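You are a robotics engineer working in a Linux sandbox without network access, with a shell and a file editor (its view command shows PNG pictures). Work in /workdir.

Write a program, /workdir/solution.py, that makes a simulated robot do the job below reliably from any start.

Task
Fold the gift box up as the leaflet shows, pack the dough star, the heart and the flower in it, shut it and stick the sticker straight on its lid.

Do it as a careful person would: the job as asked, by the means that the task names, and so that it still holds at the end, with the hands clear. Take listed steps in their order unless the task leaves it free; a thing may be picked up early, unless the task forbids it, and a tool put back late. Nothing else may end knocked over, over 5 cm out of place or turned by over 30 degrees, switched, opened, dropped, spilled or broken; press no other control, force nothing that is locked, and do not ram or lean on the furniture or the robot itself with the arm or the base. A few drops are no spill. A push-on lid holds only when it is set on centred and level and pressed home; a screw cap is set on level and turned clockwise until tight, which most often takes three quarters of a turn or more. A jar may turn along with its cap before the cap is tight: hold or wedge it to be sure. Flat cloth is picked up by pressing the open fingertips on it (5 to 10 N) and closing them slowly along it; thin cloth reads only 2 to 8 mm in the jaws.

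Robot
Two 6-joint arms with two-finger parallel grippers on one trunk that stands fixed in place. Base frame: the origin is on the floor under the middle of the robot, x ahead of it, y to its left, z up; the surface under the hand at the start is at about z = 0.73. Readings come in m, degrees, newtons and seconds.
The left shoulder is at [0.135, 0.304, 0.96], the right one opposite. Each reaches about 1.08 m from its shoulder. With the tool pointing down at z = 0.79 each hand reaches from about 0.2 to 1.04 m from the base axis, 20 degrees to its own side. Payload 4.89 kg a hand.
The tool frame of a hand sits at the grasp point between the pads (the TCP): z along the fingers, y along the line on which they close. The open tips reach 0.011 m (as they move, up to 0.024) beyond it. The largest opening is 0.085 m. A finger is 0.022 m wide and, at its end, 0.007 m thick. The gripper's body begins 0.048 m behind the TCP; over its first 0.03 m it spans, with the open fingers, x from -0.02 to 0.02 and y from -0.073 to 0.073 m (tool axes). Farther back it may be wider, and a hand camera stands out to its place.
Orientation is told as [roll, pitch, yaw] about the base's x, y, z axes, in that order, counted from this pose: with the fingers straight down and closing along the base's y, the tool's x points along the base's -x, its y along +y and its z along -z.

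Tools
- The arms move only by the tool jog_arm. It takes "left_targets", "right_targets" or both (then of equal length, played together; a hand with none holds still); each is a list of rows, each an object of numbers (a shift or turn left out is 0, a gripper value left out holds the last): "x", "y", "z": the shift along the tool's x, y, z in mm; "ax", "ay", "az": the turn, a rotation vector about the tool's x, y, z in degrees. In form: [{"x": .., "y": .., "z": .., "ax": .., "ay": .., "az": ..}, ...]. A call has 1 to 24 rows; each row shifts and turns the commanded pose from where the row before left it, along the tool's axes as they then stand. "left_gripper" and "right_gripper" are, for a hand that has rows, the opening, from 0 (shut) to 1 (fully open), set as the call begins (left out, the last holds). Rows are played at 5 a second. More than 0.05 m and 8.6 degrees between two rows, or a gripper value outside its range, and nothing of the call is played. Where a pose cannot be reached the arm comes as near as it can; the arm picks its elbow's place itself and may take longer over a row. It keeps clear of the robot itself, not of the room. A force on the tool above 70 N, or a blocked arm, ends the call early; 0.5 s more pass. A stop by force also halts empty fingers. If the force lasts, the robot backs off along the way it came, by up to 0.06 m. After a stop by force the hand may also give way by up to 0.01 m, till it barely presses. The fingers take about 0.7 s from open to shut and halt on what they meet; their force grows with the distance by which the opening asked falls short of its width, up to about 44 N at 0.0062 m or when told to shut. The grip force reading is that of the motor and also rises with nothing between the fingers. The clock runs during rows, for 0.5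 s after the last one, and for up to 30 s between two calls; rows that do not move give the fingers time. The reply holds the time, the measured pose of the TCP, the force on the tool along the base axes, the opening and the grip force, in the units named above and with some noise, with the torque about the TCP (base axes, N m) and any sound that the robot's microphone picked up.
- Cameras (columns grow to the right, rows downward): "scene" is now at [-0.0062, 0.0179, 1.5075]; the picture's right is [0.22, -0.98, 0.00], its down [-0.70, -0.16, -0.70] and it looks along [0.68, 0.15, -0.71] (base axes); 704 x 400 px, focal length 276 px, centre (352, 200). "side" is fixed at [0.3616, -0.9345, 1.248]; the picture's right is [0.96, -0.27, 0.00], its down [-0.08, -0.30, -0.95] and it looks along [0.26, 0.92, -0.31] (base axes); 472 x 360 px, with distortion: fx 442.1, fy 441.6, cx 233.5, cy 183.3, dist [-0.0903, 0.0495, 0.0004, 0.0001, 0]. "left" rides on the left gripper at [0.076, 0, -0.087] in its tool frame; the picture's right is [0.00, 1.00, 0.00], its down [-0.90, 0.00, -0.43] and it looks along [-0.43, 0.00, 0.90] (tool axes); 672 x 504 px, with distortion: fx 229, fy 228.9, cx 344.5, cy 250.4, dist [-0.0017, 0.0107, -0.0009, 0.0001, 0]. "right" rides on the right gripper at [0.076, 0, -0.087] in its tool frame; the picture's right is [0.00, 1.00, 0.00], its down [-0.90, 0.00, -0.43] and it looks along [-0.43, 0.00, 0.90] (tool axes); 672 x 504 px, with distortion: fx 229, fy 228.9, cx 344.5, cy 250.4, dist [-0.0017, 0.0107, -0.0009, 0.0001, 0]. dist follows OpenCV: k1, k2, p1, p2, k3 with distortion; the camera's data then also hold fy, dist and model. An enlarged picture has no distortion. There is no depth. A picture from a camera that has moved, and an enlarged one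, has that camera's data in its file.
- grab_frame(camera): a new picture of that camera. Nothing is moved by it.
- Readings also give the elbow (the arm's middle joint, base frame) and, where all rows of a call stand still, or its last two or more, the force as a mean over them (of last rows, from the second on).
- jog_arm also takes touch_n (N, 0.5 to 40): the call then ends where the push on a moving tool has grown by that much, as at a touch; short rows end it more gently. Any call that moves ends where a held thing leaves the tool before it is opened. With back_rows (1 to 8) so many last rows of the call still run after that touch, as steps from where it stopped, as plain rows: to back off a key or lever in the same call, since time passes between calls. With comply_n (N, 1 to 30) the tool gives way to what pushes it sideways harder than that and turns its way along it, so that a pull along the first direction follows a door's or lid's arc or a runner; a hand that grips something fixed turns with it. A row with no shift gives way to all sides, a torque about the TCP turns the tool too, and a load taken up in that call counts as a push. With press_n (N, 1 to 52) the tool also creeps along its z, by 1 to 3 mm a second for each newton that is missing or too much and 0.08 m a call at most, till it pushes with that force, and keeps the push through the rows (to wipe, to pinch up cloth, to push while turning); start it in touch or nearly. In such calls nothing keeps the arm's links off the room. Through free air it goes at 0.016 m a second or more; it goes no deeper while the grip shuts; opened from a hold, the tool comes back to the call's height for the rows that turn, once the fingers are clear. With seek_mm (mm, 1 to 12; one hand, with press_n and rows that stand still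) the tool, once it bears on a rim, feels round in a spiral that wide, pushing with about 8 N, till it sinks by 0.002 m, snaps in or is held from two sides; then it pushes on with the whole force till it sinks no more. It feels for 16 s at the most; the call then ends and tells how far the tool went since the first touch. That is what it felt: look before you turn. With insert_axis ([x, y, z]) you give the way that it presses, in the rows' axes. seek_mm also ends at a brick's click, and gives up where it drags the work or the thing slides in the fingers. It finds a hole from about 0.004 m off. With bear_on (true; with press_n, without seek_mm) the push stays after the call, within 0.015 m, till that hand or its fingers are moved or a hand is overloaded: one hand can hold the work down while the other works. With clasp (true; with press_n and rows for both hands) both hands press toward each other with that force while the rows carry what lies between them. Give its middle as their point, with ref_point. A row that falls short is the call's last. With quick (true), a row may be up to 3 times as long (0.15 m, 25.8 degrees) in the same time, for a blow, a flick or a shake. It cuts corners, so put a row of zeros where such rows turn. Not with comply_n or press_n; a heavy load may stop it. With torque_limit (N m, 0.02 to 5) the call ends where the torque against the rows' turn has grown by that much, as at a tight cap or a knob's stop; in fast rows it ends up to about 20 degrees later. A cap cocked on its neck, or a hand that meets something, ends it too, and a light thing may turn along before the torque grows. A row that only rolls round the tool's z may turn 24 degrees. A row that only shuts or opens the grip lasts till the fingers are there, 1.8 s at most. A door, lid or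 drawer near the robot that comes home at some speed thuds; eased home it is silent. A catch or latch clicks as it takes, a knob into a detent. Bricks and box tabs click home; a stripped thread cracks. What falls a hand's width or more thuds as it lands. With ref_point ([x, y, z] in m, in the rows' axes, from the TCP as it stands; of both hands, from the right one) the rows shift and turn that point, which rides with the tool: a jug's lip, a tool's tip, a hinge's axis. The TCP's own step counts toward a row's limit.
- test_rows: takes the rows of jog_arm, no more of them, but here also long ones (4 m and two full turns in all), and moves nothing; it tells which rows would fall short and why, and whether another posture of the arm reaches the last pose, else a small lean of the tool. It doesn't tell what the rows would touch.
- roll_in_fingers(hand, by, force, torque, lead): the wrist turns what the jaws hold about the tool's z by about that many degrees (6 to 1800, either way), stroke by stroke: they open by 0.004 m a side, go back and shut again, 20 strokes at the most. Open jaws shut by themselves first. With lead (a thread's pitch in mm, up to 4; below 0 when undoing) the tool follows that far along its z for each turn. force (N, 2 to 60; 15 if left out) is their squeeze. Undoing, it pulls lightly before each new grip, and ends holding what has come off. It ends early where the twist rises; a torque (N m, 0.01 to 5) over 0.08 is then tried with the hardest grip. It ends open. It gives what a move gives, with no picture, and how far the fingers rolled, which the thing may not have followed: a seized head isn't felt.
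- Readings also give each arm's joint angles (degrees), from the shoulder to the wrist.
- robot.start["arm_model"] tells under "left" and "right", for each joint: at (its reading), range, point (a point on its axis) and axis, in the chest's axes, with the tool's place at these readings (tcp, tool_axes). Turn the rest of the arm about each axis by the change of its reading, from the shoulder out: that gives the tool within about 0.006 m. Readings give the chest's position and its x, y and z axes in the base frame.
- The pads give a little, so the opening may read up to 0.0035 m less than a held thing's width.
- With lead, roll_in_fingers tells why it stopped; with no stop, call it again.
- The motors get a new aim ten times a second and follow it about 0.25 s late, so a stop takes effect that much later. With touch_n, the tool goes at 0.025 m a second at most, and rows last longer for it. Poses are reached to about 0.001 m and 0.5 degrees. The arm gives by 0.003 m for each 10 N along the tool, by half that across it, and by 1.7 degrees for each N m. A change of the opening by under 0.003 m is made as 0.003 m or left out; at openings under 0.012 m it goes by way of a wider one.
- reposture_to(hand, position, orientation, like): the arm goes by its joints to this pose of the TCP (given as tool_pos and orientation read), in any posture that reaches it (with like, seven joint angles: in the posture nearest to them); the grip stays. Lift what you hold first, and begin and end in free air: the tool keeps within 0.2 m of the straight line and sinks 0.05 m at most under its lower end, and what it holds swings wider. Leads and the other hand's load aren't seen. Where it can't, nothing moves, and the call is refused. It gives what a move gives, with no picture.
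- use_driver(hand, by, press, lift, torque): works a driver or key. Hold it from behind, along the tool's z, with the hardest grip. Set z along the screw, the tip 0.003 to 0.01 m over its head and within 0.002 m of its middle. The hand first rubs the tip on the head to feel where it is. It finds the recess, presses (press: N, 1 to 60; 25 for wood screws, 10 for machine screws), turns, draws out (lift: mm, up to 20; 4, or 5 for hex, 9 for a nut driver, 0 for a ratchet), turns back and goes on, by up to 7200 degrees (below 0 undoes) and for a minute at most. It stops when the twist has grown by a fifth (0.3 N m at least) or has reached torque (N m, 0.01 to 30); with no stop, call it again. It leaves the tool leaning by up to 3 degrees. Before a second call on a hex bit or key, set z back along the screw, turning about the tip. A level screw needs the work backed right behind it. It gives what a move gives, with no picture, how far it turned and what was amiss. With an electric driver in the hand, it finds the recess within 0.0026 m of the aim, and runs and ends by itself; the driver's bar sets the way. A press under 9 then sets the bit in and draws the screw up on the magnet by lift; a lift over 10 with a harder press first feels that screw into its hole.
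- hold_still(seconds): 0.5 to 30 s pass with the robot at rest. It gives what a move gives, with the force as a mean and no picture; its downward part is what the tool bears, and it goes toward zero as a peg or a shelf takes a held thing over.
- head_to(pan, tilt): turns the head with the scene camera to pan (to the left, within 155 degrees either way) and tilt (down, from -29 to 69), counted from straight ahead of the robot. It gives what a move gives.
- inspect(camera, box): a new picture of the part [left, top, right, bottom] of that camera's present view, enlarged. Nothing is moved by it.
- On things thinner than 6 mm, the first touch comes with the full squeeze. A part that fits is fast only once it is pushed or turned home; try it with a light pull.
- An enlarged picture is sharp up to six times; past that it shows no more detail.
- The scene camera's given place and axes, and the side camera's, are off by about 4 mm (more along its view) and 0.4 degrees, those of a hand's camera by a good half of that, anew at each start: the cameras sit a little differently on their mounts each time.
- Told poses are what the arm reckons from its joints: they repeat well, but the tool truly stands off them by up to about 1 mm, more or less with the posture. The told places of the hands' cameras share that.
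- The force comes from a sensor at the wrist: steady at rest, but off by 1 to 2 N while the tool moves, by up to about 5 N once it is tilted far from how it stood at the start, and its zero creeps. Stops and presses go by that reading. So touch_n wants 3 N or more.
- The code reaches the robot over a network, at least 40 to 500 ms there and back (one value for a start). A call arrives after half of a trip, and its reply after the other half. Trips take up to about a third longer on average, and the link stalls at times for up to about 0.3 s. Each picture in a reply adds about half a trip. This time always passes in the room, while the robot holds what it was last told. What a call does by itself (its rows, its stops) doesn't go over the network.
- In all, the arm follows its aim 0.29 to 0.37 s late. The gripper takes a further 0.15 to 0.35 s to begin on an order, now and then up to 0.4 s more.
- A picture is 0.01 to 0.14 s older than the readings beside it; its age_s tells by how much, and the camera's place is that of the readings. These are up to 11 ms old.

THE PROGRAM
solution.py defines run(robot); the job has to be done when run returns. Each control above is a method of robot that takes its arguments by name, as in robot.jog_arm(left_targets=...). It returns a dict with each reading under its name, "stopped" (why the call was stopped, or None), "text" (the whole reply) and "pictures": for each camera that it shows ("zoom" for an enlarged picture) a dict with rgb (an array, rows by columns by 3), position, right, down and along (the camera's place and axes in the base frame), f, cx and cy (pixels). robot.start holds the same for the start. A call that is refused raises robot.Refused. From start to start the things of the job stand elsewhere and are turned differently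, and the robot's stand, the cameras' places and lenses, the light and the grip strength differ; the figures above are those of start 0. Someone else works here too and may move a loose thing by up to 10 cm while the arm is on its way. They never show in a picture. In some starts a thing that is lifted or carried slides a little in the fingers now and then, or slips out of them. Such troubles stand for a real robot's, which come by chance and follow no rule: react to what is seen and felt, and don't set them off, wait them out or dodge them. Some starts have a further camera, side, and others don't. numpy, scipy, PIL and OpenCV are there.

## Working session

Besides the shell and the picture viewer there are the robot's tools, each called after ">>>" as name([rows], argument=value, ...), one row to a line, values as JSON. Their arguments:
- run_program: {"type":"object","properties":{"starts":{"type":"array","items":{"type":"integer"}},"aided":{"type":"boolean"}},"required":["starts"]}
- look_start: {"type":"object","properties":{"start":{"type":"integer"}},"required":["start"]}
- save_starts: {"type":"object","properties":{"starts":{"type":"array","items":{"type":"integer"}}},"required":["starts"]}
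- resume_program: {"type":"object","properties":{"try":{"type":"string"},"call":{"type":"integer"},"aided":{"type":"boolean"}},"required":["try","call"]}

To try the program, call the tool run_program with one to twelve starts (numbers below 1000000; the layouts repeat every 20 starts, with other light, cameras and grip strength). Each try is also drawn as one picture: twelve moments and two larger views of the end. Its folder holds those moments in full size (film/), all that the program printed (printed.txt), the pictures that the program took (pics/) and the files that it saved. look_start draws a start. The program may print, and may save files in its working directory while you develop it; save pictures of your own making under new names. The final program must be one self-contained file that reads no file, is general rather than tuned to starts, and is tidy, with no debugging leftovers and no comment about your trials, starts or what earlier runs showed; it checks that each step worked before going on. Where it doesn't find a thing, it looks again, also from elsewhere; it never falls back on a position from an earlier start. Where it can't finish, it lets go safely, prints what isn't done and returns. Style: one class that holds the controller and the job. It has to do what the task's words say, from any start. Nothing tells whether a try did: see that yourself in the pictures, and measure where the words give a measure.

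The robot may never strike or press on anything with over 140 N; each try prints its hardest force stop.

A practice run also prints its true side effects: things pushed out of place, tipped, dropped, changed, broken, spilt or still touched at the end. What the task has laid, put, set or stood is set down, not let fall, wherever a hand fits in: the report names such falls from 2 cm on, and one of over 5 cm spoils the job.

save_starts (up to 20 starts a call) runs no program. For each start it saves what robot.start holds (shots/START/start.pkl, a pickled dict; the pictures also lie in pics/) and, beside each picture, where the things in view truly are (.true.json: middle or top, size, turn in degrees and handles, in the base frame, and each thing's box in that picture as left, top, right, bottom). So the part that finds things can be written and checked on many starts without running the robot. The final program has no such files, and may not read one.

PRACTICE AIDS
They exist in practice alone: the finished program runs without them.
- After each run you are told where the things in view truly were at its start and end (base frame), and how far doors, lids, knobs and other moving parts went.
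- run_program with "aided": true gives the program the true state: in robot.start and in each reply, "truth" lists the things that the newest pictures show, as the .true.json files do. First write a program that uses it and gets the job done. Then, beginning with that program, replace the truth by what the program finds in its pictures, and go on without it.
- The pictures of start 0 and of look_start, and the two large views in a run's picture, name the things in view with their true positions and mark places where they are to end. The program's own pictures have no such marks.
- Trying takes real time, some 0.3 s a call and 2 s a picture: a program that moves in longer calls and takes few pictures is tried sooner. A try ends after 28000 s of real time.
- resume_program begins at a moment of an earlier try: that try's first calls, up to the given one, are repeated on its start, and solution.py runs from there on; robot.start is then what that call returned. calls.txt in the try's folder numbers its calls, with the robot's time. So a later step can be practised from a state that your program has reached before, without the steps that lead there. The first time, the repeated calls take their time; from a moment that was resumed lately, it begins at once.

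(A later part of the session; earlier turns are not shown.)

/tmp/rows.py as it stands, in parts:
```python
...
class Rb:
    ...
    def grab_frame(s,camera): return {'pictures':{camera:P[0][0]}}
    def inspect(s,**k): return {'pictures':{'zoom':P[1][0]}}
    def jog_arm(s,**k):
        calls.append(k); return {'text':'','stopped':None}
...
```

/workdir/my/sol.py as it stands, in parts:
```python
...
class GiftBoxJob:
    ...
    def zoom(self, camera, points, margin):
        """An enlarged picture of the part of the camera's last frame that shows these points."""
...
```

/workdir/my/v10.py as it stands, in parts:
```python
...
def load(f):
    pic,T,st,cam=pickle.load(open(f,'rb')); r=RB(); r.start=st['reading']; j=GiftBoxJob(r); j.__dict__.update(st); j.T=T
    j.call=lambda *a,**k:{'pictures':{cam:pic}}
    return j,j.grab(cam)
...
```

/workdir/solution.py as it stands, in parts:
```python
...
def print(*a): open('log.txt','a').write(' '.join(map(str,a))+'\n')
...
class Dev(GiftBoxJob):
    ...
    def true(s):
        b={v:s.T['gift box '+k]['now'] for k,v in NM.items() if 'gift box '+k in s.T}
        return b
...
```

>>> run_program(starts=[50], aided=true)

```text
start 50: the program ran to its end; ended at 36 s after 23 calls; force stops 0; side effects: none; picture: runs/086_start50/film.png
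truly, at the start (base frame, m): gift box middle [0.664, 0.053, 0.731], turned -107.0 degrees; dough star middle [0.834, 0.434, 0.739], turned 124.0 degrees; gift box inside top [0.668, 0.052, 0.733], turned -107.0 degrees; heart middle [0.78, 0.271, 0.739], turned 62.0 degrees; flower middle [0.921, 0.308, 0.739], turned -65.0 degrees; sticker middle [0.738, -0.282, 0.805], turned -83.0 degrees; gift box right inner wall middle [0.611, -0.116, 0.731], turned to 0.0 degrees (shut 90.0, open 0.0); gift box right wall top middle [0.62, -0.087, 0.731], turned to 0.0 degrees (shut 90.0, open 0.0); gift box right front ear middle [0.552, -0.027, 0.731], turned to -0.0 degrees (shut 90.0, open 0.0); gift box right outer wall middle [0.629, -0.057, 0.731], turned to -0.0 degrees (shut 90.0, open 0.0); gift box left front ear middle [0.618, 0.183, 0.731], turned to -0.0 degrees (shut 90.0, open 0.0); gift box right back ear middle [0.71, -0.076, 0.731], turned to 0.0 degrees (shut 90.0, open 0.0); leg piece middle [0.679, 0.549, 0.735], turned 25.0 degrees; gift box left inner wall middle [0.717, 0.223, 0.731], turned to 0.0 degrees (shut 90.0, open 0.0); gift box left wall top middle [0.708, 0.194, 0.731], turned to 0.0 degrees (shut 90.0, open 0.0); gift box front wall middle [0.584, 0.078, 0.731], turned to 0.0 degrees (shut 90.0, open 0.0)
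truly, at the end (base frame, m): gift box middle [0.663, 0.053, 0.732], turned -106.0 degrees; dough star middle [0.834, 0.434, 0.739], turned 124.0 degrees; gift box inside top [0.667, 0.052, 0.733], turned -106.0 degrees; heart middle [0.78, 0.271, 0.739], turned 62.0 degrees; flower middle [0.921, 0.308, 0.739], turned -65.0 degrees; sticker middle [0.738, -0.282, 0.805], turned -83.0 degrees; dough bead middle [0.68, 0.65, 0.748], turned 90.0 degrees; leg piece middle [0.679, 0.549, 0.735], turned 25.0 degrees; yellow two-by-three brick middle [0.679, -0.497, 0.742], turned 90.0 degrees; black round brick middle [0.668, -0.439, 0.742], turned 90.0 degrees; dough bead middle [0.67, 0.74, 0.748], turned 90.0 degrees; black round brick middle [0.667, -0.387, 0.742], turned -92.0 degrees; white two-by-two brick middle [0.743, -0.491, 0.742], turned 90.0 degrees; dough bead middle [0.76, 0.535, 0.748], turned 90.0 degrees; yellow two-by-four brick middle [0.743, -0.415, 0.742], turned -92.0 degrees
truly, parts that move: gift box right inner wall turns from 90 (shut) to 0 (open) degrees: 0 at the start, 0 to 0.2 on the way, 0.1 at the end; gift box right wall top turns from 90 (shut) to 0 (open) degrees: 0 at the start, -0.1 to 0 on the way, -0.1 at the end; gift box right front ear turns from 90 (shut) to 0 (open) degrees: -0 at the start, -0 to -0 on the way, 0 at the end; gift box right outer wall turns from 90 (shut) to 0 (open) degrees: -0 at the start, -0 to -0 on the way, 0 at the end; gift box left front ear turns from 90 (shut) to 0 (open) degrees: -0 at the start, -0 to -0 on the way, 0 at the end; gift box right back ear turns from 90 (shut) to 0 (open) degrees: 0 at the start, 0 to 0 on the way, 0 at the end; gift box left inner wall turns from 90 (shut) to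 0 (open) degrees: 0 at the start, 0 to 0.1 on the way, 0.1 at the end; gift box left wall top turns from 90 (shut) to 0 (open) degrees: 0 at the start, -0.1 to 0 on the way, -0.1 at the end
```

```bash
cd /workdir; my/l | cut -c1-220
```

```text
== 086_start50
[0] bring the blank to the table's edge #0 t=0 
   #1 stand_aside:293 L(-580.2,-219.2,300.0) F(0.8,-0.1,-0.2) o0.0 R(580.1,-220.0,299.4) F(-1.1,-0.1,-1.1) o0.0 
  look q0.51 mv(-1.7,-0.2,-1.6) err(11.7,-8.2,0.6)  | 
   #4 drag:731 L(-169.9,25.0,24.6) F(0.4,0.8,0.4) o0.0 R(169.8,-0.5,25.2) F(0.1,-0.5,-1.6) o0.0 
   #5 drag:732 L(-169.9,25.0,3.1) F(0.5,0.4,1.9) o0.0 
   #6 drag:736 L(-169.9,24.8,2.4) F(2.7,-0.6,10.8) o0.0 R(169.9,-0.5,3.2) F(1.7,-1.9,9.0) o0.0 
   #7 drag:739 L(-170.1,20.3,3.1) F(0.9,-0.3,2.2) o0.0 R(170.3,1.6,3.9) F(-0.2,0.5,0.0) o0.0 
   #8 stand_aside:293 L(-434.9,-342.1,298.5) F(0.0,1.3,0.1) o0.0 R(669.4,7.5,299.9) F(-1.0,-0.2,-0.8) o0.0 
   #13 let_go:301 L(-446.2,-329.9,298.5) F(0.3,1.1,0.1) o14.9 R(667.8,-11.5,299.9) F(-1.3,-0.2,-0.8) o14.9 
   #14 let_go:303 L(-446.3,-329.9,388.7) F(0.9,0.9,-0.7) o14.9 R(667.6,-11.2,390.0) F(0.0,-0.8,-0.6) o14.9 
   #15 stand_aside:293 L(-446.5,-331.0,300.2) F(-0.2,0.4,0.1) o0.0 R(669.4,-11.5,300.0) F(-1.2,-0.9,-0.9) o0.0 
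   #16 stand_aside:293 L(-446.4,-330.8,300.3) F(-0.1,1.0,0.1) o0.0 R(669.0,-10.7,299.9) F(-0.3,0.0,-1.7) o0.0 
   #19 let_go:301 L(-446.4,-330.8,300.2) F(0.1,1.2,0.1) o14.9 R(669.0,-10.7,299.9) F(-0.4,-0.0,-1.7) o14.9 
   #20 let_go:303 L(-446.1,-331.1,390.1) F(0.2,-0.1,-0.6) o14.9 R(668.2,-9.8,390.2) F(-0.9,-0.5,-1.2) o14.9 
   #21 stand_aside:293 L(-445.9,-330.9,299.6) F(0.3,0.8,0.4) o0.0 R(669.2,-11.3,299.6) F(-1.2,-1.0,-0.4) o0.0 
   #22 stand_aside:293 L(-445.8,-330.9,299.7) F(0.5,0.5,0.6) o0.0 R(668.8,-10.1,300.5) F(-0.4,-0.4,-0.6) o0.0 
FAILED the box is not to be seen
end #23 t=36 err(10.0,-9.6,-0.0)
```

```bash
cd /workdir; awk '$2>470 && $2<560' runs/085_start45/calls.txt | tr '\n' ';'; echo; ls runs/085_start45/pics | grep png | tail -32 | tr '\n' ' '; cat runs/085_start45/printed.txt; grep -h "force [0-9]" runs/0[67]*/log.txt | tail -60 | tr '\n' ';'
```

```text
229 470.2 s jog_arm;230 471.8 s jog_arm;231 473.6 s jog_arm;232 473.7 s inspect;233 476.8 s jog_arm;234 476.8 s grab_frame;235 479.0 s jog_arm;236 482.6 s jog_arm;237 482.7 s grab_frame;238 482.8 s inspect;239 484.1 s jog_arm;240 484.1 s inspect;241 484.7 s test_rows;242 487.7 s jog_arm;243 487.8 s grab_frame;244 489.3 s jog_arm;245 489.3 s grab_frame;246 490.8 s jog_arm;247 492.9 s jog_arm;248 494.5 s jog_arm;249 496.5 s jog_arm;250 497.3 s jog_arm;251 498.3 s hold_still;252 499.4 s hold_still;253 500.4 s hold_still;254 502.3 s jog_arm;255 503.9 s jog_arm;256 505.5 s jog_arm;257 506.6 s hold_still;258 507.6 s hold_still;259 508.7 s hold_still;260 510.7 s jog_arm;261 512.3 s jog_arm;262 514.3 s jog_arm;263 515.1 s jog_arm;264 516.2 s hold_still;265 517.3 s hold_still;266 518.3 s hold_still;267 520.4 s jog_arm;268 522.0 s jog_arm;269 523.6 s jog_arm;270 524.7 s hold_still;271 525.8 s hold_still;272 526.8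 s hold_still;273 529.6 s jog_arm;274 529.7 s inspect;275 531.3 s hold_still;276 532.4 s hold_still;277 533.4 s hold_still;278 536.2 s jog_arm;279 537.6 s jog_arm;280 539.7 s jog_arm;281 541.3 s jog_arm;282 543.3 s jog_arm;283 543.4 s inspect;284 546.5 s jog_arm;285 546.6 s grab_frame;286 548.8 s jog_arm;287 548.8 s inspect;288 553.4 s jog_arm;289 555.6 s jog_arm;290 557.6 s jog_arm;
209_left.png 211_left.png 220_zoom.png 231_zoom.png 233_left.png 239_left.png 242_scene.png 243_zoom.png 245_zoom.png 248_left.png 250_left.png 259_zoom.png 269_zoom.png 271_left.png 274_scene.png 275_zoom.png 277_zoom.png 280_left.png 282_left.png 312_zoom.png 322_zoom.png 324_left.png 326_zoom.png 344_zoom.png 347_left.png 350_scene.png 351_zoom.png 355_right.png 361_zoom.png 363_left.png 374_zoom.png 394_zoom.png The box is folded, packed, shut and labelled.
  force 3.5 o46.0;  force 2.0 o49.5;  force 0.7 o49.5;  force 2.4 o48.3;  force 1.9 o48.3;  force 2.5 o45.9;  force 1.9 o45.9;  force 1.3 o49.6;  force 0.7 o49.6;  force 4.4 o47.9;  force 3.9 o47.9;  force 0.7 o44.9;  force 2.1 o43.5;  force 2.0 o43.5;  force 1.5 o49.9;  force 1.1 o49.7;  force 2.4 o48.1;  force 3.0 o48.1;  force 3.6 o46.0;  force 3.5 o46.0;  force 1.9 o49.5;  force 1.6 o49.5;  force 3.3 o48.5;  force 3.3 o47.9;  force 0.0 o44.9;  force 0.0 o43.6;  force 2.4 o42.2;  force 2.5 o42.2;  force 1.8 o49.9;  force 1.4 o49.5;  force 3.1 o48.4;  force 2.8 o48.4;  force 3.6 o45.5;  force 3.7 o45.5;  force 0.9 o49.2;  force 2.6 o46.8;  force 2.7 o46.5;  force 3.2 o48.3;  force 3.5 o48.3;  force 7.7 o45.9;  force 6.9 o45.9;  force 2.0 o49.2;  force 1.7 o49.2;  force 3.6 o47.9;  force 3.4 o47.9;  force 3.1 o45.5;  force 3.2 o45.5;  force 2.2 o48.9;  force 1.1 o48.9;  force 2.9 o48.4;  force 2.7 o48.4;  force 0.4 o44.4;  force 0.9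 o44.0;  force 0.8 o44.0;  force 1.1 o49.6;  force 1.4 o49.6;  force 1.1 o48.9;  force 1.7 o48.9;  force 0.8 o46.8;  force 0.5 o46.8;
```

```bash
cd /workdir; python3 - <<'E'
import cv2,numpy as np
d='runs/085_start45/pics/'
ims=[cv2.imread(d+n+'.png') for n in ('280_left','282_left','312_zoom','324_left')]
ims=[cv2.resize(i,(672,504)) for i in ims]
cv2.imwrite('my/a.png',np.vstack([np.hstack(ims[:2]),np.hstack(ims[2:])]))
E
grep -B12 -A6 "force 0.0 o44.9\|force 0.4 o44.4\|force 0.7 o44.9" runs/0[67]*/log.txt | cut -c1-200 | head -90
```

```text
runs/067_start25/log.txt-  look q0.88 mv(0.0,0.1,0.0) err(-1.3,0.0,0.5)  | 
runs/067_start25/log.txt-  force 3.9 o47.9
runs/067_start25/log.txt-  look q0.87 mv(0.0,-0.1,0.0) err(-1.3,0.1,0.5)  | 
runs/067_start25/log.txt-  left star q0.84 (-45.1,22.4,3.0)y-20 true star(-46.1,20.5,12.0)y16t0
runs/067_start25/log.txt-  left heart q0.89 (-6.7,-23.3,3.0)y-180 true heart(-6.5,-22.8,12.0)y-180t0
runs/067_start25/log.txt-[18] pack the flower #213 t=493 err(-1.3,0.1,0.5)
runs/067_start25/log.txt-  scene flower q0.93 (-213.4,299.2,0.0)y-4 true flower(-211.6,296.0,9.0)y25t0
runs/067_start25/log.txt-  look q0.88 mv(-0.1,0.0,-0.0) err(-1.2,0.1,0.5)  | 
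runs/067_start25/log.txt-  grip (0, np.float64(24.0), array([19, 21]))
runs/067_start25/log.txt-  left flower q0.91 (-211.9,301.8,0.0)y-4 true flower(-211.7,295.9,9.0)y26t0
runs/067_start25/log.txt-  left flower q0.91 (-211.3,301.0,0.0)y-6 true flower(-211.7,295.9,9.0)y26t0
runs/067_start25/log.txt-   #225 pick_up:1119 L(-211.2,300.9,8.4) F(0.5,-1.3,1.1) o47.6 stopped in row 5 (left hand): the held thing left the tool; the commanded pose is now the measured one 
runs/067_start25/log.txt:  force 0.7 o44.9
runs/067_start25/log.txt-  force 2.1 o43.5
runs/067_start25/log.txt-  look q0.87 mv(0.1,-0.0,-0.0) err(-1.3,0.1,0.5)  | 
runs/067_start25/log.txt-  force 2.0 o43.5
runs/067_start25/log.txt-   #234 set_down:1133 L(18.5,21.4,11.2) F(-0.0,-1.3,2.4) o43.9 stopped in row 4 (left hand): the held thing left the tool; the commanded pose is now the measured one 
runs/067_start25/log.txt-  look q0.88 mv(0.1,0.0,0.0) err(-1.4,0.1,0.5)  | 
runs/067_start25/log.txt-  left star q0.83 (-44.8,23.0,3.0)y-18 true star(-46.3,20.5,12.0)y16t0
--
runs/067_start28/log.txt-  look q0.70 mv(-0.1,0.0,0.0) err(1.5,-1.3,-0.5)  | 
runs/067_start28/log.txt-  force 3.3 o47.9
runs/067_start28/log.txt-  look q0.70 mv(0.0,-0.0,-0.0) err(1.5,-1.3,-0.4)  | 
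runs/067_start28/log.txt-  left star q0.86 (-49.2,30.6,3.0)y-6 true star(-50.4,27.0,12.0)y175t0
runs/067_start28/log.txt-  left heart q0.89 (-4.0,-22.0,3.0)y-178 true heart(-6.2,-17.9,12.0)y-179t0
runs/067_start28/log.txt-[18] pack the flower #217 t=541 err(1.5,-1.3,-0.4)
runs/067_start28/log.txt-  scene flower q0.93 (-307.4,106.8,0.0)y40 true flower(-306.2,106.9,9.0)y71t0
runs/067_start28/log.txt-  look q0.70 mv(0.0,-0.0,-0.0) err(1.5,-1.2,-0.4)  | 
runs/067_start28/log.txt-  grip (300, np.float64(24.0), array([20, 21]))
runs/067_start28/log.txt-  left flower q0.92 (-304.6,106.5,0.0)y40 true flower(-306.2,106.9,9.0)y71t0
runs/067_start28/log.txt-  left flower q0.92 (-305.1,106.0,0.0)y40 true flower(-306.2,106.9,9.0)y71t0
runs/067_start28/log.txt-   #229 pick_up:1119 L(-305.0,105.8,8.1) F(-0.0,-0.6,-0.7) o44.9 stopped in row 5 (left hand): the held thing left the tool; the commanded pose is now the measured one 
runs/067_start28/log.txt:  force 0.0 o44.9
runs/067_start28/log.txt-  force 0.0 o43.6
runs/067_start28/log.txt-  force 2.4 o42.2
runs/067_start28/log.txt-  look q0.68 mv(-0.2,0.0,0.1) err(1.7,-1.3,-0.5)  | 
runs/067_start28/log.txt-  force 2.5 o42.2
runs/067_start28/log.txt-  look q0.69 mv(0.1,-0.1,-0.0) err(1.6,-1.2,-0.5)  | 
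runs/067_start28/log.txt-  left star q0.84 (-49.3,31.3,3.0)y-6 true star(-50.3,27.1,12.0)y175t0
--
runs/070_start33/log.txt-  look q0.83 mv(-0.0,0.0,-0.0) err(2.6,-1.4,-0.4)  | 
runs/070_start33/log.txt-  force 2.7 o48.4
runs/070_start33/log.txt-  look q0.83 mv(-0.1,-0.1,0.0) err(2.7,-1.3,-0.5)  | 
runs/070_start33/log.txt-  left star q0.83 (-47.9,29.6,3.0)y-6 true star(-47.1,28.1,12.0)y-115t0
runs/070_start33/log.txt-  left heart q0.84 (-3.3,-17.3,3.0)y-2 true heart(-5.5,-22.3,12.0)y-0t0
runs/070_start33/log.txt-[18] pack the flower #283 t=612 err(2.7,-1.3,-0.5)
runs/070_start33/log.txt-  scene flower q0.92 (-255.7,62.9,0.0)y10 true flower(-254.8,61.7,9.0)y-21t0
runs/070_start33/log.txt-  look q0.83 mv(0.1,0.1,-0.0) err(2.6,-1.4,-0.4)  | 
runs/070_start33/log.txt-  grip (0, np.float64(24.0), array([20, 22]))
runs/070_start33/log.txt-  left flower q0.92 (-252.5,60.5,0.0)y10 true flower(-254.9,61.5,9.0)y-21t0
runs/070_start33/log.txt-  left flower q0.93 (-253.3,61.2,0.0)y10 true flower(-254.9,61.5,9.0)y-21t0
runs/070_start33/log.txt-   #297 pick_up:1121 L(-253.0,61.2,8.3) F(0.4,-1.4,-0.2) o54.5 stopped in row 5 (left hand): the held thing left the tool; the commanded pose is now the measured one 
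runs/070_start33/log.txt:  force 0.4 o44.4
runs/070_start33/log.txt-  force 0.9 o44.0
runs/070_start33/log.txt-  look q0.82 mv(-0.1,-0.1,0.0) err(2.7,-1.3,-0.4)  | 
runs/070_start33/log.txt-  force 0.8 o44.0
runs/070_start33/log.txt-  look q0.83 mv(0.0,0.1,0.0) err(2.7,-1.4,-0.5)  | 
runs/070_start33/log.txt-  left star q0.83 (-47.3,29.4,3.0)y-6 true star(-47.1,28.0,12.0)y-115t0
runs/070_start33/log.txt-  left heart q0.84 (-4.0,-17.3,3.0)y-0 true heart(-5.5,-22.4,12.0)y-0t0
```

View /workdir/my/a.png

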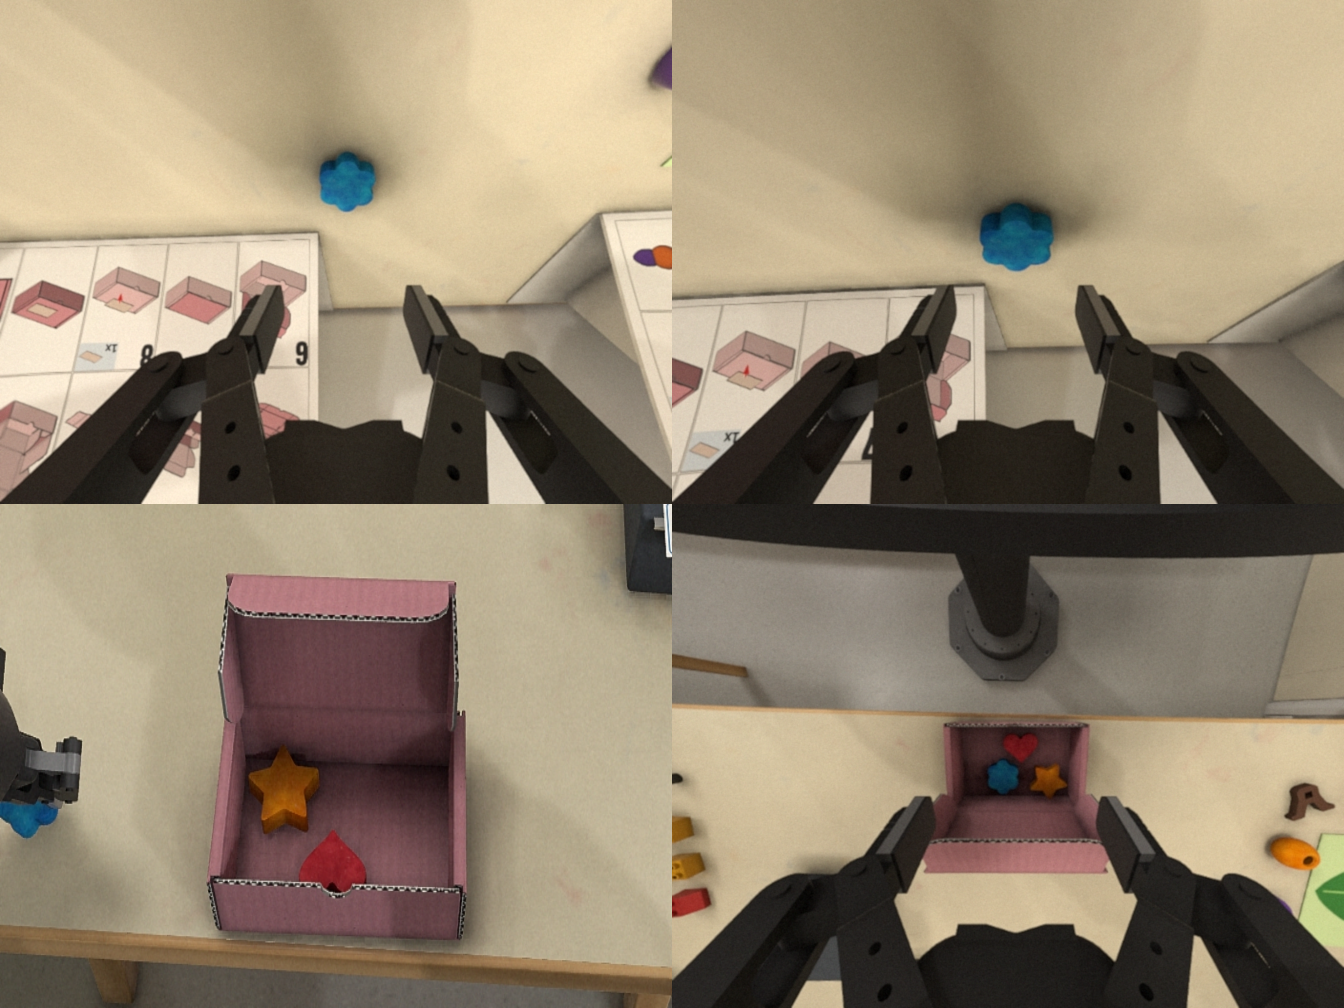

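```bash
cd /workdir; python3 - <<'E'
import json,glob
for s in range(0,20,3):
    f=glob.glob(f'shots/{s}/pics/*scene.true.json')
    t=json.load(open(f[0])); t=t.get('things',t) if isinstance(t,dict) else t
    print(s,[ (x['name'],x.get('size')) for x in t if x['name'] in('flower','heart','dough star')])
print([x for x in t if x['name']=='flower'])
E
ls -d runs/068*; cat runs/068*/log.txt | cut -c1-200 | head -60; tail -40 runs/068*/solution.py | cut -c1-200 | grep -v "^STATE"
```

```text
0 [('dough star', [0.054, 0.051, 0.018]), ('heart', [0.05, 0.041, 0.018]), ('flower', [0.052, 0.047, 0.018])]
3 [('dough star', [0.054, 0.051, 0.018]), ('heart', [0.05, 0.041, 0.018]), ('flower', [0.052, 0.047, 0.018])]
6 [('dough star', [0.054, 0.051, 0.018]), ('heart', [0.05, 0.041, 0.018]), ('flower', [0.052, 0.047, 0.018])]
9 [('dough star', [0.054, 0.051, 0.018]), ('heart', [0.05, 0.041, 0.018]), ('flower', [0.052, 0.047, 0.018])]
12 [('dough star', [0.054, 0.051, 0.018]), ('heart', [0.05, 0.041, 0.018]), ('flower', [0.052, 0.047, 0.018])]
15 [('dough star', [0.054, 0.051, 0.018]), ('heart', [0.05, 0.041, 0.018]), ('flower', [0.052, 0.047, 0.018])]
18 [('dough star', [0.054, 0.051, 0.018]), ('heart', [0.05, 0.041, 0.018]), ('flower', [0.052, 0.047, 0.018])]
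[{'name': 'flower', 'centre': [0.606, 0.251, 0.739], 'size': [0.052, 0.047, 0.018], 'yaw': 112.0, 'tilt': 0, 'foot_top_z': [0.73, 0.748], 'box': [249, 194, 267, 210]}]
runs/068_start28
[16] pack the star #164 t=445 
  scene star q0.92 (-321.4,199.3,0.0)y-4 true star(-319.2,196.7,9.0)y176t0
  look q0.71 mv(0.1,0.0,-0.0) err(1.5,-0.5,-0.1)  | 
  grip (0, np.float64(23.65), array([-14,  19]))
  left star q0.93 (-317.6,198.8,0.0)y-4 true star(-319.4,196.5,9.0)y176t0
  left star q0.92 (-318.3,199.5,0.0)y-4 true star(-319.4,196.5,9.0)y176t0
   #204 pick_up:1119 L(-318.4,193.8,8.3) F(-0.2,-0.6,-0.7) o60.7 stopped in row 5 (left hand): the held thing left the tool; the commanded pose is now the measured one 
['star'] 52:0.9@52.5 51:0.9@51.5 50.5:1.4@50.8 50:1.6@50.5 49.5:2.3@50.2 49:1.6@49.2 49:2.1@49.2 49:1.7@49.5 50:1.4@50.2 50.5:1.6@49.5 51:1.6@49.5
  force 2.0 o49.2
  look q0.69 mv(-0.2,-0.1,0.1) err(1.7,-0.4,-0.2)  | 
  force 1.7 o49.2
  look q0.70 mv(0.1,-0.1,-0.1) err(1.6,-0.3,-0.1)  | 
  left star q0.82 (-13.3,30.6,3.0)y-0 true star(-14.4,27.3,12.0)y-179t0
  left star q0.87 (-53.3,31.3,3.0)y-0 true star(-54.4,27.8,12.0)y180t0
[17] pack the heart #228 t=563 err(-1.5,-1.2,-0.1)
  scene heart q0.92 (-305.1,301.5,0.0)y124 true heart(-299.5,303.0,9.0)y126t0
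  look q0.71 mv(-3.2,-0.0,0.5) err(1.7,-1.2,-0.6)  | 
  grip (180, np.float64(10.0), array([ -6, -23]))
  left heart q0.91 (-297.1,301.6,0.0)y128 true heart(-293.9,305.3,9.0)y125t0
  left heart q0.92 (-296.5,302.0,0.0)y128 true heart(-293.9,305.3,9.0)y125t0
['heart'] 50:0.0@50.5 49:0.1@50.5 48.5:2.2@48.5 48:1.8@48.8 47.5:3.0@48.5 47:2.7@48.5 47:3.2@47.9 47:4.1@47.9 48:2.4@48.5 48.5:1.7@48.8 49:1.2@49.2
  force 3.6 o47.9
  look q0.70 mv(-0.1,-0.1,0.0) err(1.8,-1.1,-0.6)  | 
  force 3.4 o47.9
  look q0.70 mv(0.1,0.1,-0.0) err(1.7,-1.2,-0.6)  | 
  left star q0.85 (-49.9,31.3,3.0)y0 true star(-51.0,28.2,12.0)y179t0
  left heart q0.88 (-3.3,-21.3,3.0)y178 true heart(-5.0,-16.9,12.0)y178t0
[18] pack the flower #286 t=668 err(1.7,-1.2,-0.6)
  scene flower q0.93 (-306.8,107.2,0.0)y40 true flower(-305.7,107.7,9.0)y70t0
  look q0.71 mv(0.1,0.0,-0.0) err(1.6,-1.2,-0.6)  | 
  grip (300, np.float64(24.0), array([20, 22]))
  left flower q0.91 (-304.1,106.9,0.0)y42 true flower(-305.8,107.6,9.0)y70t0
  left flower q0.92 (-304.1,106.9,0.0)y42 true flower(-305.8,107.6,9.0)y70t0
['flower'] 47.5:0.0@47.5 46.5:1.6@46.9 46.0:2.2@46.5 45.5:2.6@45.9 45.0:3.0@45.9 44.5:3.3@45.5 44.5:4.1@45.5 44.5:3.9@45.5 45.5:2.6@45.9 46.0:2.1@46.5 46.5:1.1@46.9
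  force 3.1 o45.5
  look q0.68 mv(-0.3,-0.1,0.1) err(1.9,-1.1,-0.6)  | 
  force 3.2 o45.5
  look q0.70 mv(0.1,0.1,-0.1) err(1.8,-1.2,-0.6)  | 
  left star q0.85 (-49.3,32.0,3.0)y-0 true star(-50.9,28.2,12.0)y179t0
  left heart q0.87 (-2.6,-21.3,3.0)y178 true heart(-4.9,-16.9,12.0)y178t0
  left flower q0.93 (21.9,25.3,3.0)y0 true flower(20.0,24.0,12.0)y89t0
end #344 t=770 err(1.8,-1.2,-0.6)
        return q,p
    def is_shut(s):
        r=super().is_shut(); print(f"  shut? {r} lid {s.box['lid']:.1f} q{s.q:.2f} true",s.true().get('lid')); return r
    def choose_grip(s,*a):
        r=super().choose_grip(*a); print('  grip',r); return r
    def squeeze(s,h):
        print('  force',s.reading[h+'_gripper_force'],f'o{s.opening(h):.1f}'); return super().squeeze(h)
    def state(s): return {k:v for k,v in s.__dict__.items() if k not in('robot','reading','T','fresh','verbose','frames') and not callable(v)}|dict(frames={c:{**v,'rgb':np.zeros(v['rgb'].shape[:2]+(0,
import sys,zlib
def run(robot):
    j=Dev(robot); first=0
    if STATE:
        j.__dict__.update(pickle.loads(zlib.decompress(base64.b64decode(STATE)))); first=j.index
    for i,(name,step) in enumerate(j.steps()):
        if i<first: continue
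        j.index=i; j.tag=''.join(w[:4] for w in name.split() if w not in('the','fold','to'))[:12]; pickle.dump(j.state(),open(f'state{i}.pkl','wb'))
        if i>=LAST: break
        j.verbose=i in VERBOSE
        print(f"[{i}] {name} #{j.calls} t={j.reading['t']:.0f}",j.err())
        try: step()
        except (RuntimeError,robot.Refused) as e:
            print('FAILED',e); break
        except Exception:
            print(traceback.format_exc()); break
    print(f"end #{j.calls} t={j.reading['t']:.0f}",j.err())
_grip=Dev.grip
def grip(s,hand,o):
    n=[k for k in SHAPES if SHAPES[k].opening==o]
    if not n: return _grip(s,hand,o)
    out=[]
    for d in (3,2,1.5,1,.5,0,0,0,1,1.5,2):
        _grip(s,hand,o+d+3.2); _grip(s,hand,o+d); s.call('hold_still',seconds=0.5)
        out.append(f"{o+d}:{s.reading[hand+'_gripper_force']}@{s.opening(hand):.1f}")
    print(n,*out)
    _grip(s,hand,o+3.2); _grip(s,hand,o)
Dev.grip=grip

LAST=19
VERBOSE=[]
```

```bash
cd /workdir; cat > my/x_dough.py <<'E'
import numpy as np
def run(robot):
    def P(*a): open('log.txt','a').write(' '.join(map(str,a))+'\n')
    H='left'
    def show(tag,r):
        P(tag,f"t{r['t']:.1f} o{1000*r[H+'_opening']:.1f} f{r[H+'_gripper_force']}",r[H+'_ft_force'],r['stopped'] or '')
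    def look():
        r=robot.inspect(camera=H,box=[270,230,420,350]); t=r.get('truth') or []
        t=t.get('things',t) if isinstance(t,dict) else t
        P('   ',[{k:e[k] for k in e if k not in('box','name')} for e in t if e['name']=='flower'])
    def grip(o):
        n=5
        while n>0:
            r=robot.jog_arm(left_targets=[{'x':0.0}]*n,left_gripper=o/85); show(f'ask{o:.1f}',r)
            if not r['stopped']: break
            n=1
    show('start',robot.start); look()
    for tighter in (0,.8,1.6,2.4):
        for gap in (6.6,3.3,0):
            grip(45.6-tighter+gap); look()
        for _ in range(3): show('  hold',robot.hold_still(seconds=0.5))
E
cp my/x_dough.py solution.py
```

```text
(no output)
```

>>> resume_program(try="085_start45", call=246, aided=true)

```text
start 45: the program ran to its end; ended at 528 s after 39 calls; force stops 0; side effects: home flower broken; picture: runs/087_start45/film.png
truly, at the start (base frame, m): gift box middle [0.457, 0.064, 0.731], turned -92.0 degrees; dough star middle [0.463, 0.375, 0.739], turned -78.0 degrees; gift box inside top [0.461, 0.064, 0.733], turned -92.0 degrees; heart middle [0.582, 0.286, 0.739], turned 91.0 degrees; flower middle [0.731, 0.275, 0.739], turned -64.0 degrees; sticker middle [0.618, -0.226, 0.805], turned -92.0 degrees; sticker feeder middle [0.678, -0.227, 0.767], turned -92.0 degrees; dough bead middle [0.56, 0.485, 0.748], turned 90.0 degrees; gift box right lid wing middle [0.622, -0.037, 0.731], turned to 0.0 degrees (shut 90.0, open 0.0); gift box right back ear middle [0.536, -0.047, 0.731], turned to 0.0 degrees (shut 90.0, open 0.0); tail knob middle [0.66, 0.485, 0.747], turned -90.0 degrees; dough bead middle [0.48, 0.6, 0.748], turned 90.0 degrees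; gift box right inner wall middle [0.452, -0.113, 0.731], turned to 0.0 degrees (shut 90.0, open 0.0); leg piece middle [0.479, 0.499, 0.735], turned 25.0 degrees; gift box right wall top middle [0.453, -0.082, 0.731], turned to 0.0 degrees (shut 90.0, open 0.0); gift box right outer wall middle [0.454, -0.052, 0.731], turned to -0.0 degrees (shut 90.0, open 0.0)
truly, at the end (base frame, m): gift box middle [0.429, 0.062, 0.731], turned -89.0 degrees; dough star middle [0.458, 0.109, 0.742], turned -83.0 degrees; gift box inside top [0.433, 0.062, 0.733], turned -89.0 degrees; heart middle [0.407, 0.068, 0.742], turned 94.0 degrees; flower middle [0.731, 0.274, 0.739], turned -65.0 degrees; sticker middle [0.618, -0.226, 0.805], turned -92.0 degrees; tail knob middle [0.66, 0.485, 0.747], turned -90.0 degrees; dough bead middle [0.56, 0.485, 0.748], turned 90.0 degrees; gift box left back ear middle [0.46, 0.148, 0.758], turned to 89.5 degrees (shut 90.0, open 0.0); gift box leaflet middle [0.891, 0.03, 0.863], turned -90.0 degrees; gift box left lid wing middle [0.467, 0.141, 0.843], turned to 87.5 degrees (shut 90.0, open 0.0); yellow two-by-three brick middle [0.479, -0.547, 0.742], turned 90.0 degrees; gift box back wall middle [0.486, 0.063, 0.759], turned to 89.3 degrees (shut 90.0, open 0.0); gift box left outer wall middle [0.428, 0.151, 0.759], turned to 89.5 degrees (shut 90.0, open 0.0); white two-by-two brick middle [0.543, -0.541, 0.742], turned 90.0 degrees; gift box left wall top middle [0.428, 0.147, 0.787], turned to 82.6 degrees (shut 90.0, open 0.0)
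truly, parts that move: gift box right lid wing turns from 90 (shut) to 0 (open) degrees: 0 at the start, 0 to 158.3 on the way, 87.1 at the end; gift box right back ear turns from 90 (shut) to 0 (open) degrees: 0 at the start, -37.6 to 162.2 on the way, 89.5 at the end; gift box right inner wall turns from 90 (shut) to 0 (open) degrees: 0 at the start, 0 to 108 on the way, 97.9 at the end; gift box right wall top turns from 90 (shut) to 0 (open) degrees: 0 at the start, -0.2 to 99.2 on the way, 81.2 at the end; gift box right outer wall turns from 90 (shut) to 0 (open) degrees: -0 at the start, -0.2 to 90.5 on the way, 89.5 at the end; gift box left inner wall turns from 90 (shut) to 0 (open) degrees: 0 at the start, 0 to 109.3 on the way, 96.6 at the end; gift box left wall top turns from 90 (shut) to 0 (open) degrees: 0 at the start, -0.2 to 99.2 on the way, 82.6 at the end; gift box left outer wall turns from 90 (shut) to 0 (open) degrees: -0 at the start, -0 to 90.5 on the way, 89.5 at the end
```

```bash
cd /workdir; cut -c1-190 runs/087_start45/log.txt; python3 - <<'E'
import cv2,numpy as np,glob
fs=sorted(glob.glob('/workdir/runs/087_start45/pics/*zoom.png'))
ims=[cv2.resize(cv2.imread(f),(360,288)) for f in fs][:16]
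while len(ims)%4: ims.append(0*ims[0])
cv2.imwrite('/workdir/my/a.png',np.vstack([np.hstack(ims[i:i+4]) for i in range(0,len(ims),4)]))
E
```

```text
start t490.8 o66.1 f0.1 [0.3, -0.1, 1.0] 
    [{'centre': [0.731, 0.275, 0.739], 'size': [0.052, 0.047, 0.018], 'yaw': -64.0, 'tilt': 0, 'foot_top_z': [0.73, 0.748]}]
ask52.2 t492.9 o52.2 f0.1 [0.4, 0.4, 0.9] 
    [{'centre': [0.731, 0.275, 0.739], 'size': [0.052, 0.047, 0.018], 'yaw': -64.0, 'tilt': 0, 'foot_top_z': [0.73, 0.748]}]
ask48.9 t494.7 o48.6 f0.0 [0.2, 0.4, 1.1] 
    [{'centre': [0.731, 0.275, 0.739], 'size': [0.052, 0.047, 0.018], 'yaw': -64.0, 'tilt': 0, 'foot_top_z': [0.73, 0.748]}]
ask45.6 t496.8 o52.5 f1.6 [0.0, 0.4, 0.7] stopped in row 5 (left hand): the held thing left the tool; the commanded pose is now the measured one
ask45.6 t497.6 o45.8 f0.0 [0.1, 0.6, 0.8] 
    [{'centre': [0.731, 0.274, 0.739], 'size': [0.052, 0.047, 0.018], 'yaw': -65.0, 'tilt': 0, 'foot_top_z': [0.73, 0.748]}]
  hold t498.7 o45.8 f0.1 [0.2, 0.6, 0.9] 
  hold t499.8 o45.8 f0.1 [0.4, 0.7, 0.8] 
  hold t500.8 o45.8 f0.1 [0.1, 0.6, 0.7] 
ask51.4 t502.7 o52.2 f0.0 [0.1, 0.6, 1.0] 
    [{'centre': [0.731, 0.274, 0.739], 'size': [0.052, 0.047, 0.018], 'yaw': -65.0, 'tilt': 0, 'foot_top_z': [0.73, 0.748]}]
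ask48.1 t504.4 o47.9 f0.0 [0.2, 0.7, 0.6] 
    [{'centre': [0.731, 0.274, 0.739], 'size': [0.052, 0.047, 0.018], 'yaw': -65.0, 'tilt': 0, 'foot_top_z': [0.73, 0.748]}]
ask44.8 t506.1 o45.5 f0.2 [0.1, 0.5, 0.9] 
    [{'centre': [0.731, 0.274, 0.739], 'size': [0.052, 0.047, 0.018], 'yaw': -65.0, 'tilt': 0, 'foot_top_z': [0.73, 0.748]}]
  hold t507.2 o45.5 f0.4 [0.3, 0.3, 0.8] 
  hold t508.3 o45.5 f1.3 [0.2, 0.5, 0.9] 
  hold t509.4 o45.5 f1.2 [0.3, 0.6, 0.9] 
ask50.6 t511.4 o50.4 f0.0 [0.2, 0.7, 0.6] 
    [{'centre': [0.731, 0.274, 0.739], 'size': [0.052, 0.047, 0.018], 'yaw': -65.0, 'tilt': 0, 'foot_top_z': [0.73, 0.748]}]
ask47.3 t513.1 o47.3 f0.1 [0.3, 0.3, 0.7] 
    [{'centre': [0.731, 0.274, 0.739], 'size': [0.052, 0.047, 0.018], 'yaw': -65.0, 'tilt': 0, 'foot_top_z': [0.73, 0.748]}]
ask44.0 t515.1 o53.6 f0.0 [-0.5, 0.3, 1.0] stopped in row 5 (left hand): the held thing left the tool; the commanded pose is now the measured one
ask44.0 t516.0 o43.7 f0.1 [-0.2, 0.2, 1.0] 
    [{'centre': [0.731, 0.274, 0.739], 'size': [0.052, 0.047, 0.018], 'yaw': -65.0, 'tilt': 0, 'foot_top_z': [0.73, 0.748]}]
  hold t517.1 o43.7 f0.1 [-0.3, 0.4, 0.9] 
  hold t518.2 o43.7 f0.0 [-0.3, 0.2, 1.2] 
  hold t519.2 o43.7 f0.0 [0.0, 0.2, 1.3] 
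ask49.8 t521.2 o49.7 f0.1 [-0.1, 0.1, 0.9] 
    [{'centre': [0.731, 0.274, 0.739], 'size': [0.052, 0.047, 0.018], 'yaw': -65.0, 'tilt': 0, 'foot_top_z': [0.73, 0.748]}]
ask46.5 t523.0 o46.9 f0.0 [-0.2, 0.3, 1.2] 
    [{'centre': [0.731, 0.274, 0.739], 'size': [0.052, 0.047, 0.018], 'yaw': -65.0, 'tilt': 0, 'foot_top_z': [0.73, 0.748]}]
ask43.2 t524.7 o43.7 f0.0 [0.0, 0.4, 1.1] 
    [{'centre': [0.731, 0.274, 0.739], 'size': [0.052, 0.047, 0.018], 'yaw': -65.0, 'tilt': 0, 'foot_top_z': [0.73, 0.748]}]
  hold t525.9 o43.7 f0.0 [-0.2, 0.2, 1.1] 
  hold t526.9 o43.7 f0.1 [0.0, 0.3, 1.2] 
  hold t528.0 o43.7 f0.0 [-0.2, 0.1, 1.0] 
```

View /workdir/my/a.png

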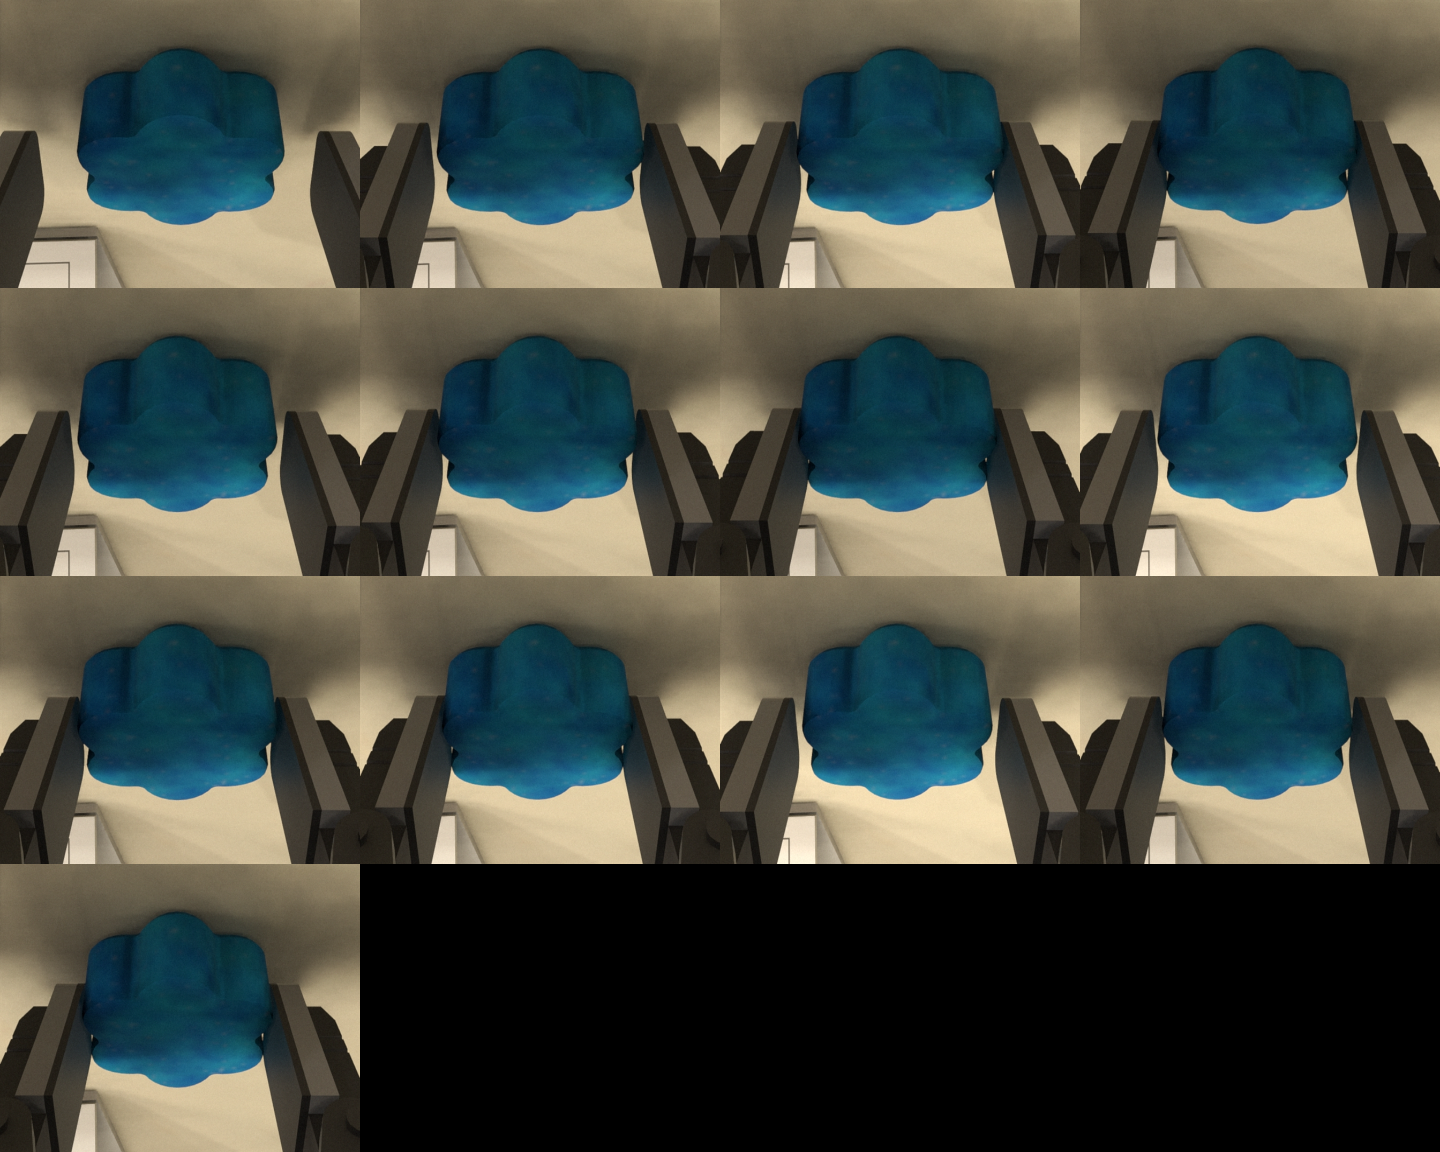

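```bash
cd /workdir; cat > my/x_dough.py <<'E'
import numpy as np
def run(robot):
    def P(*a): open('log.txt','a').write(' '.join(map(str,a))+'\n')
    H='left'
    def show(tag,r):
        P(tag,f"t{r['t']:.2f} o{1000*r[H+'_opening']:.1f} f{r[H+'_gripper_force']}",r[H+'_ft_force'],r['stopped'] or '')
    def grip(o):
        r=robot.jog_arm(left_targets=[{'x':0.0}]*5,left_gripper=o/85); show(f'ask{o:.1f}',r)
    grip(52.2); grip(48.9)
    r=robot.jog_arm(left_targets=[{'x':0.15}],left_gripper=45.6/85); show('ask45.6',r); P(r['text'])
    r=robot.test_rows(left_targets=[{'x':0.0}]); P(list(r))
    for i in range(22):
        r=robot.grab_frame(camera='left')
        if i==0: P(list(r))
        if 't' in r and H+'_opening' in r: show(' ',r)
        else: P(r.get('t'),r['text'][:100])
E
cp my/x_dough.py solution.py
```

```text
(no output)
```

>>> resume_program(try="085_start45", call=246, aided=true)

```text
start 45: the program ran to its end; ended at 499 s after 26 calls; force stops 0; side effects: none; picture: runs/088_start45/film.png
truly, at the start (base frame, m): gift box middle [0.457, 0.064, 0.731], turned -92.0 degrees; dough star middle [0.463, 0.375, 0.739], turned -78.0 degrees; gift box inside top [0.461, 0.064, 0.733], turned -92.0 degrees; heart middle [0.582, 0.286, 0.739], turned 91.0 degrees; flower middle [0.731, 0.275, 0.739], turned -64.0 degrees; sticker middle [0.618, -0.226, 0.805], turned -92.0 degrees; sticker feeder middle [0.678, -0.227, 0.767], turned -92.0 degrees; dough bead middle [0.56, 0.485, 0.748], turned 90.0 degrees; gift box right lid wing middle [0.622, -0.037, 0.731], turned to 0.0 degrees (shut 90.0, open 0.0); gift box right back ear middle [0.536, -0.047, 0.731], turned to 0.0 degrees (shut 90.0, open 0.0); tail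 knob middle [0.66, 0.485, 0.747], turned -90.0 degrees; dough bead middle [0.48, 0.6, 0.748], turned 90.0 degrees; gift box right inner wall middle [0.452, -0.113, 0.731], turned to 0.0 degrees (shut 90.0, open 0.0); leg piece middle [0.479, 0.499, 0.735], turned 25.0 degrees; gift box right wall top middle [0.453, -0.082, 0.731], turned to 0.0 degrees (shut 90.0, open 0.0); gift box right outer wall middle [0.454, -0.052, 0.731], turned to -0.0 degrees (shut 90.0, open 0.0)
truly, at the end (base frame, m): gift box middle [0.429, 0.062, 0.731], turned -89.0 degrees; dough star middle [0.458, 0.109, 0.742], turned -83.0 degrees; gift box inside top [0.433, 0.062, 0.733], turned -89.0 degrees; heart middle [0.407, 0.068, 0.742], turned 94.0 degrees; flower middle [0.731, 0.274, 0.739], turned -65.0 degrees; sticker middle [0.618, -0.226, 0.805], turned -92.0 degrees; tail knob middle [0.66, 0.485, 0.747], turned -90.0 degrees; dough bead middle [0.56, 0.485, 0.748], turned 90.0 degrees; gift box leaflet middle [0.891, 0.03, 0.863], turned -90.0 degrees; gift box left lid wing middle [0.467, 0.141, 0.843], turned to 87.5 degrees (shut 90.0, open 0.0); yellow two-by-three brick middle [0.479, -0.547, 0.742], turned 90.0 degrees; gift box back wall middle [0.486, 0.063, 0.759], turned to 89.3 degrees (shut 90.0, open 0.0); gift box left outer wall middle [0.428, 0.151, 0.759], turned to 89.5 degrees (shut 90.0, open 0.0); white two-by-two brick middle [0.543, -0.541, 0.742], turned 90.0 degrees; gift box left wall top middle [0.428, 0.147, 0.787], turned to 82.6 degrees (shut 90.0, open 0.0); gift box left inner wall middle [0.428, 0.143, 0.76], turned to 96.6 degrees (shut 90.0, open 0.0)
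truly, parts that move: gift box right lid wing turns from 90 (shut) to 0 (open) degrees: 0 at the start, 0 to 0 on the way, 0 at the end; gift box right back ear turns from 90 (shut) to 0 (open) degrees: 0 at the start, 0 to 0 on the way, 0 at the end; gift box right inner wall turns from 90 (shut) to 0 (open) degrees: 0 at the start, 0 to 0 on the way, 0 at the end; gift box right wall top turns from 90 (shut) to 0 (open) degrees: 0 at the start, 0 to 0 on the way, 0 at the end; gift box right outer wall turns from 90 (shut) to 0 (open) degrees: -0 at the start, -0 to -0 on the way, -0 at the end; gift box left lid wing turns from 90 (shut) to 0 (open) degrees: 87.5 at the start, 87.5 to 87.5 on the way, 87.5 at the end; gift box back wall turns from 90 (shut) to 0 (open) degrees: 89.3 at the start, 89.3 to 89.3 on the way, 89.3 at the end; gift box left outer wall turns from 90 (shut) to 0 (open) degrees: 89.5 at the start, 89.5 to 89.5 on the way, 89.5 at the end
```

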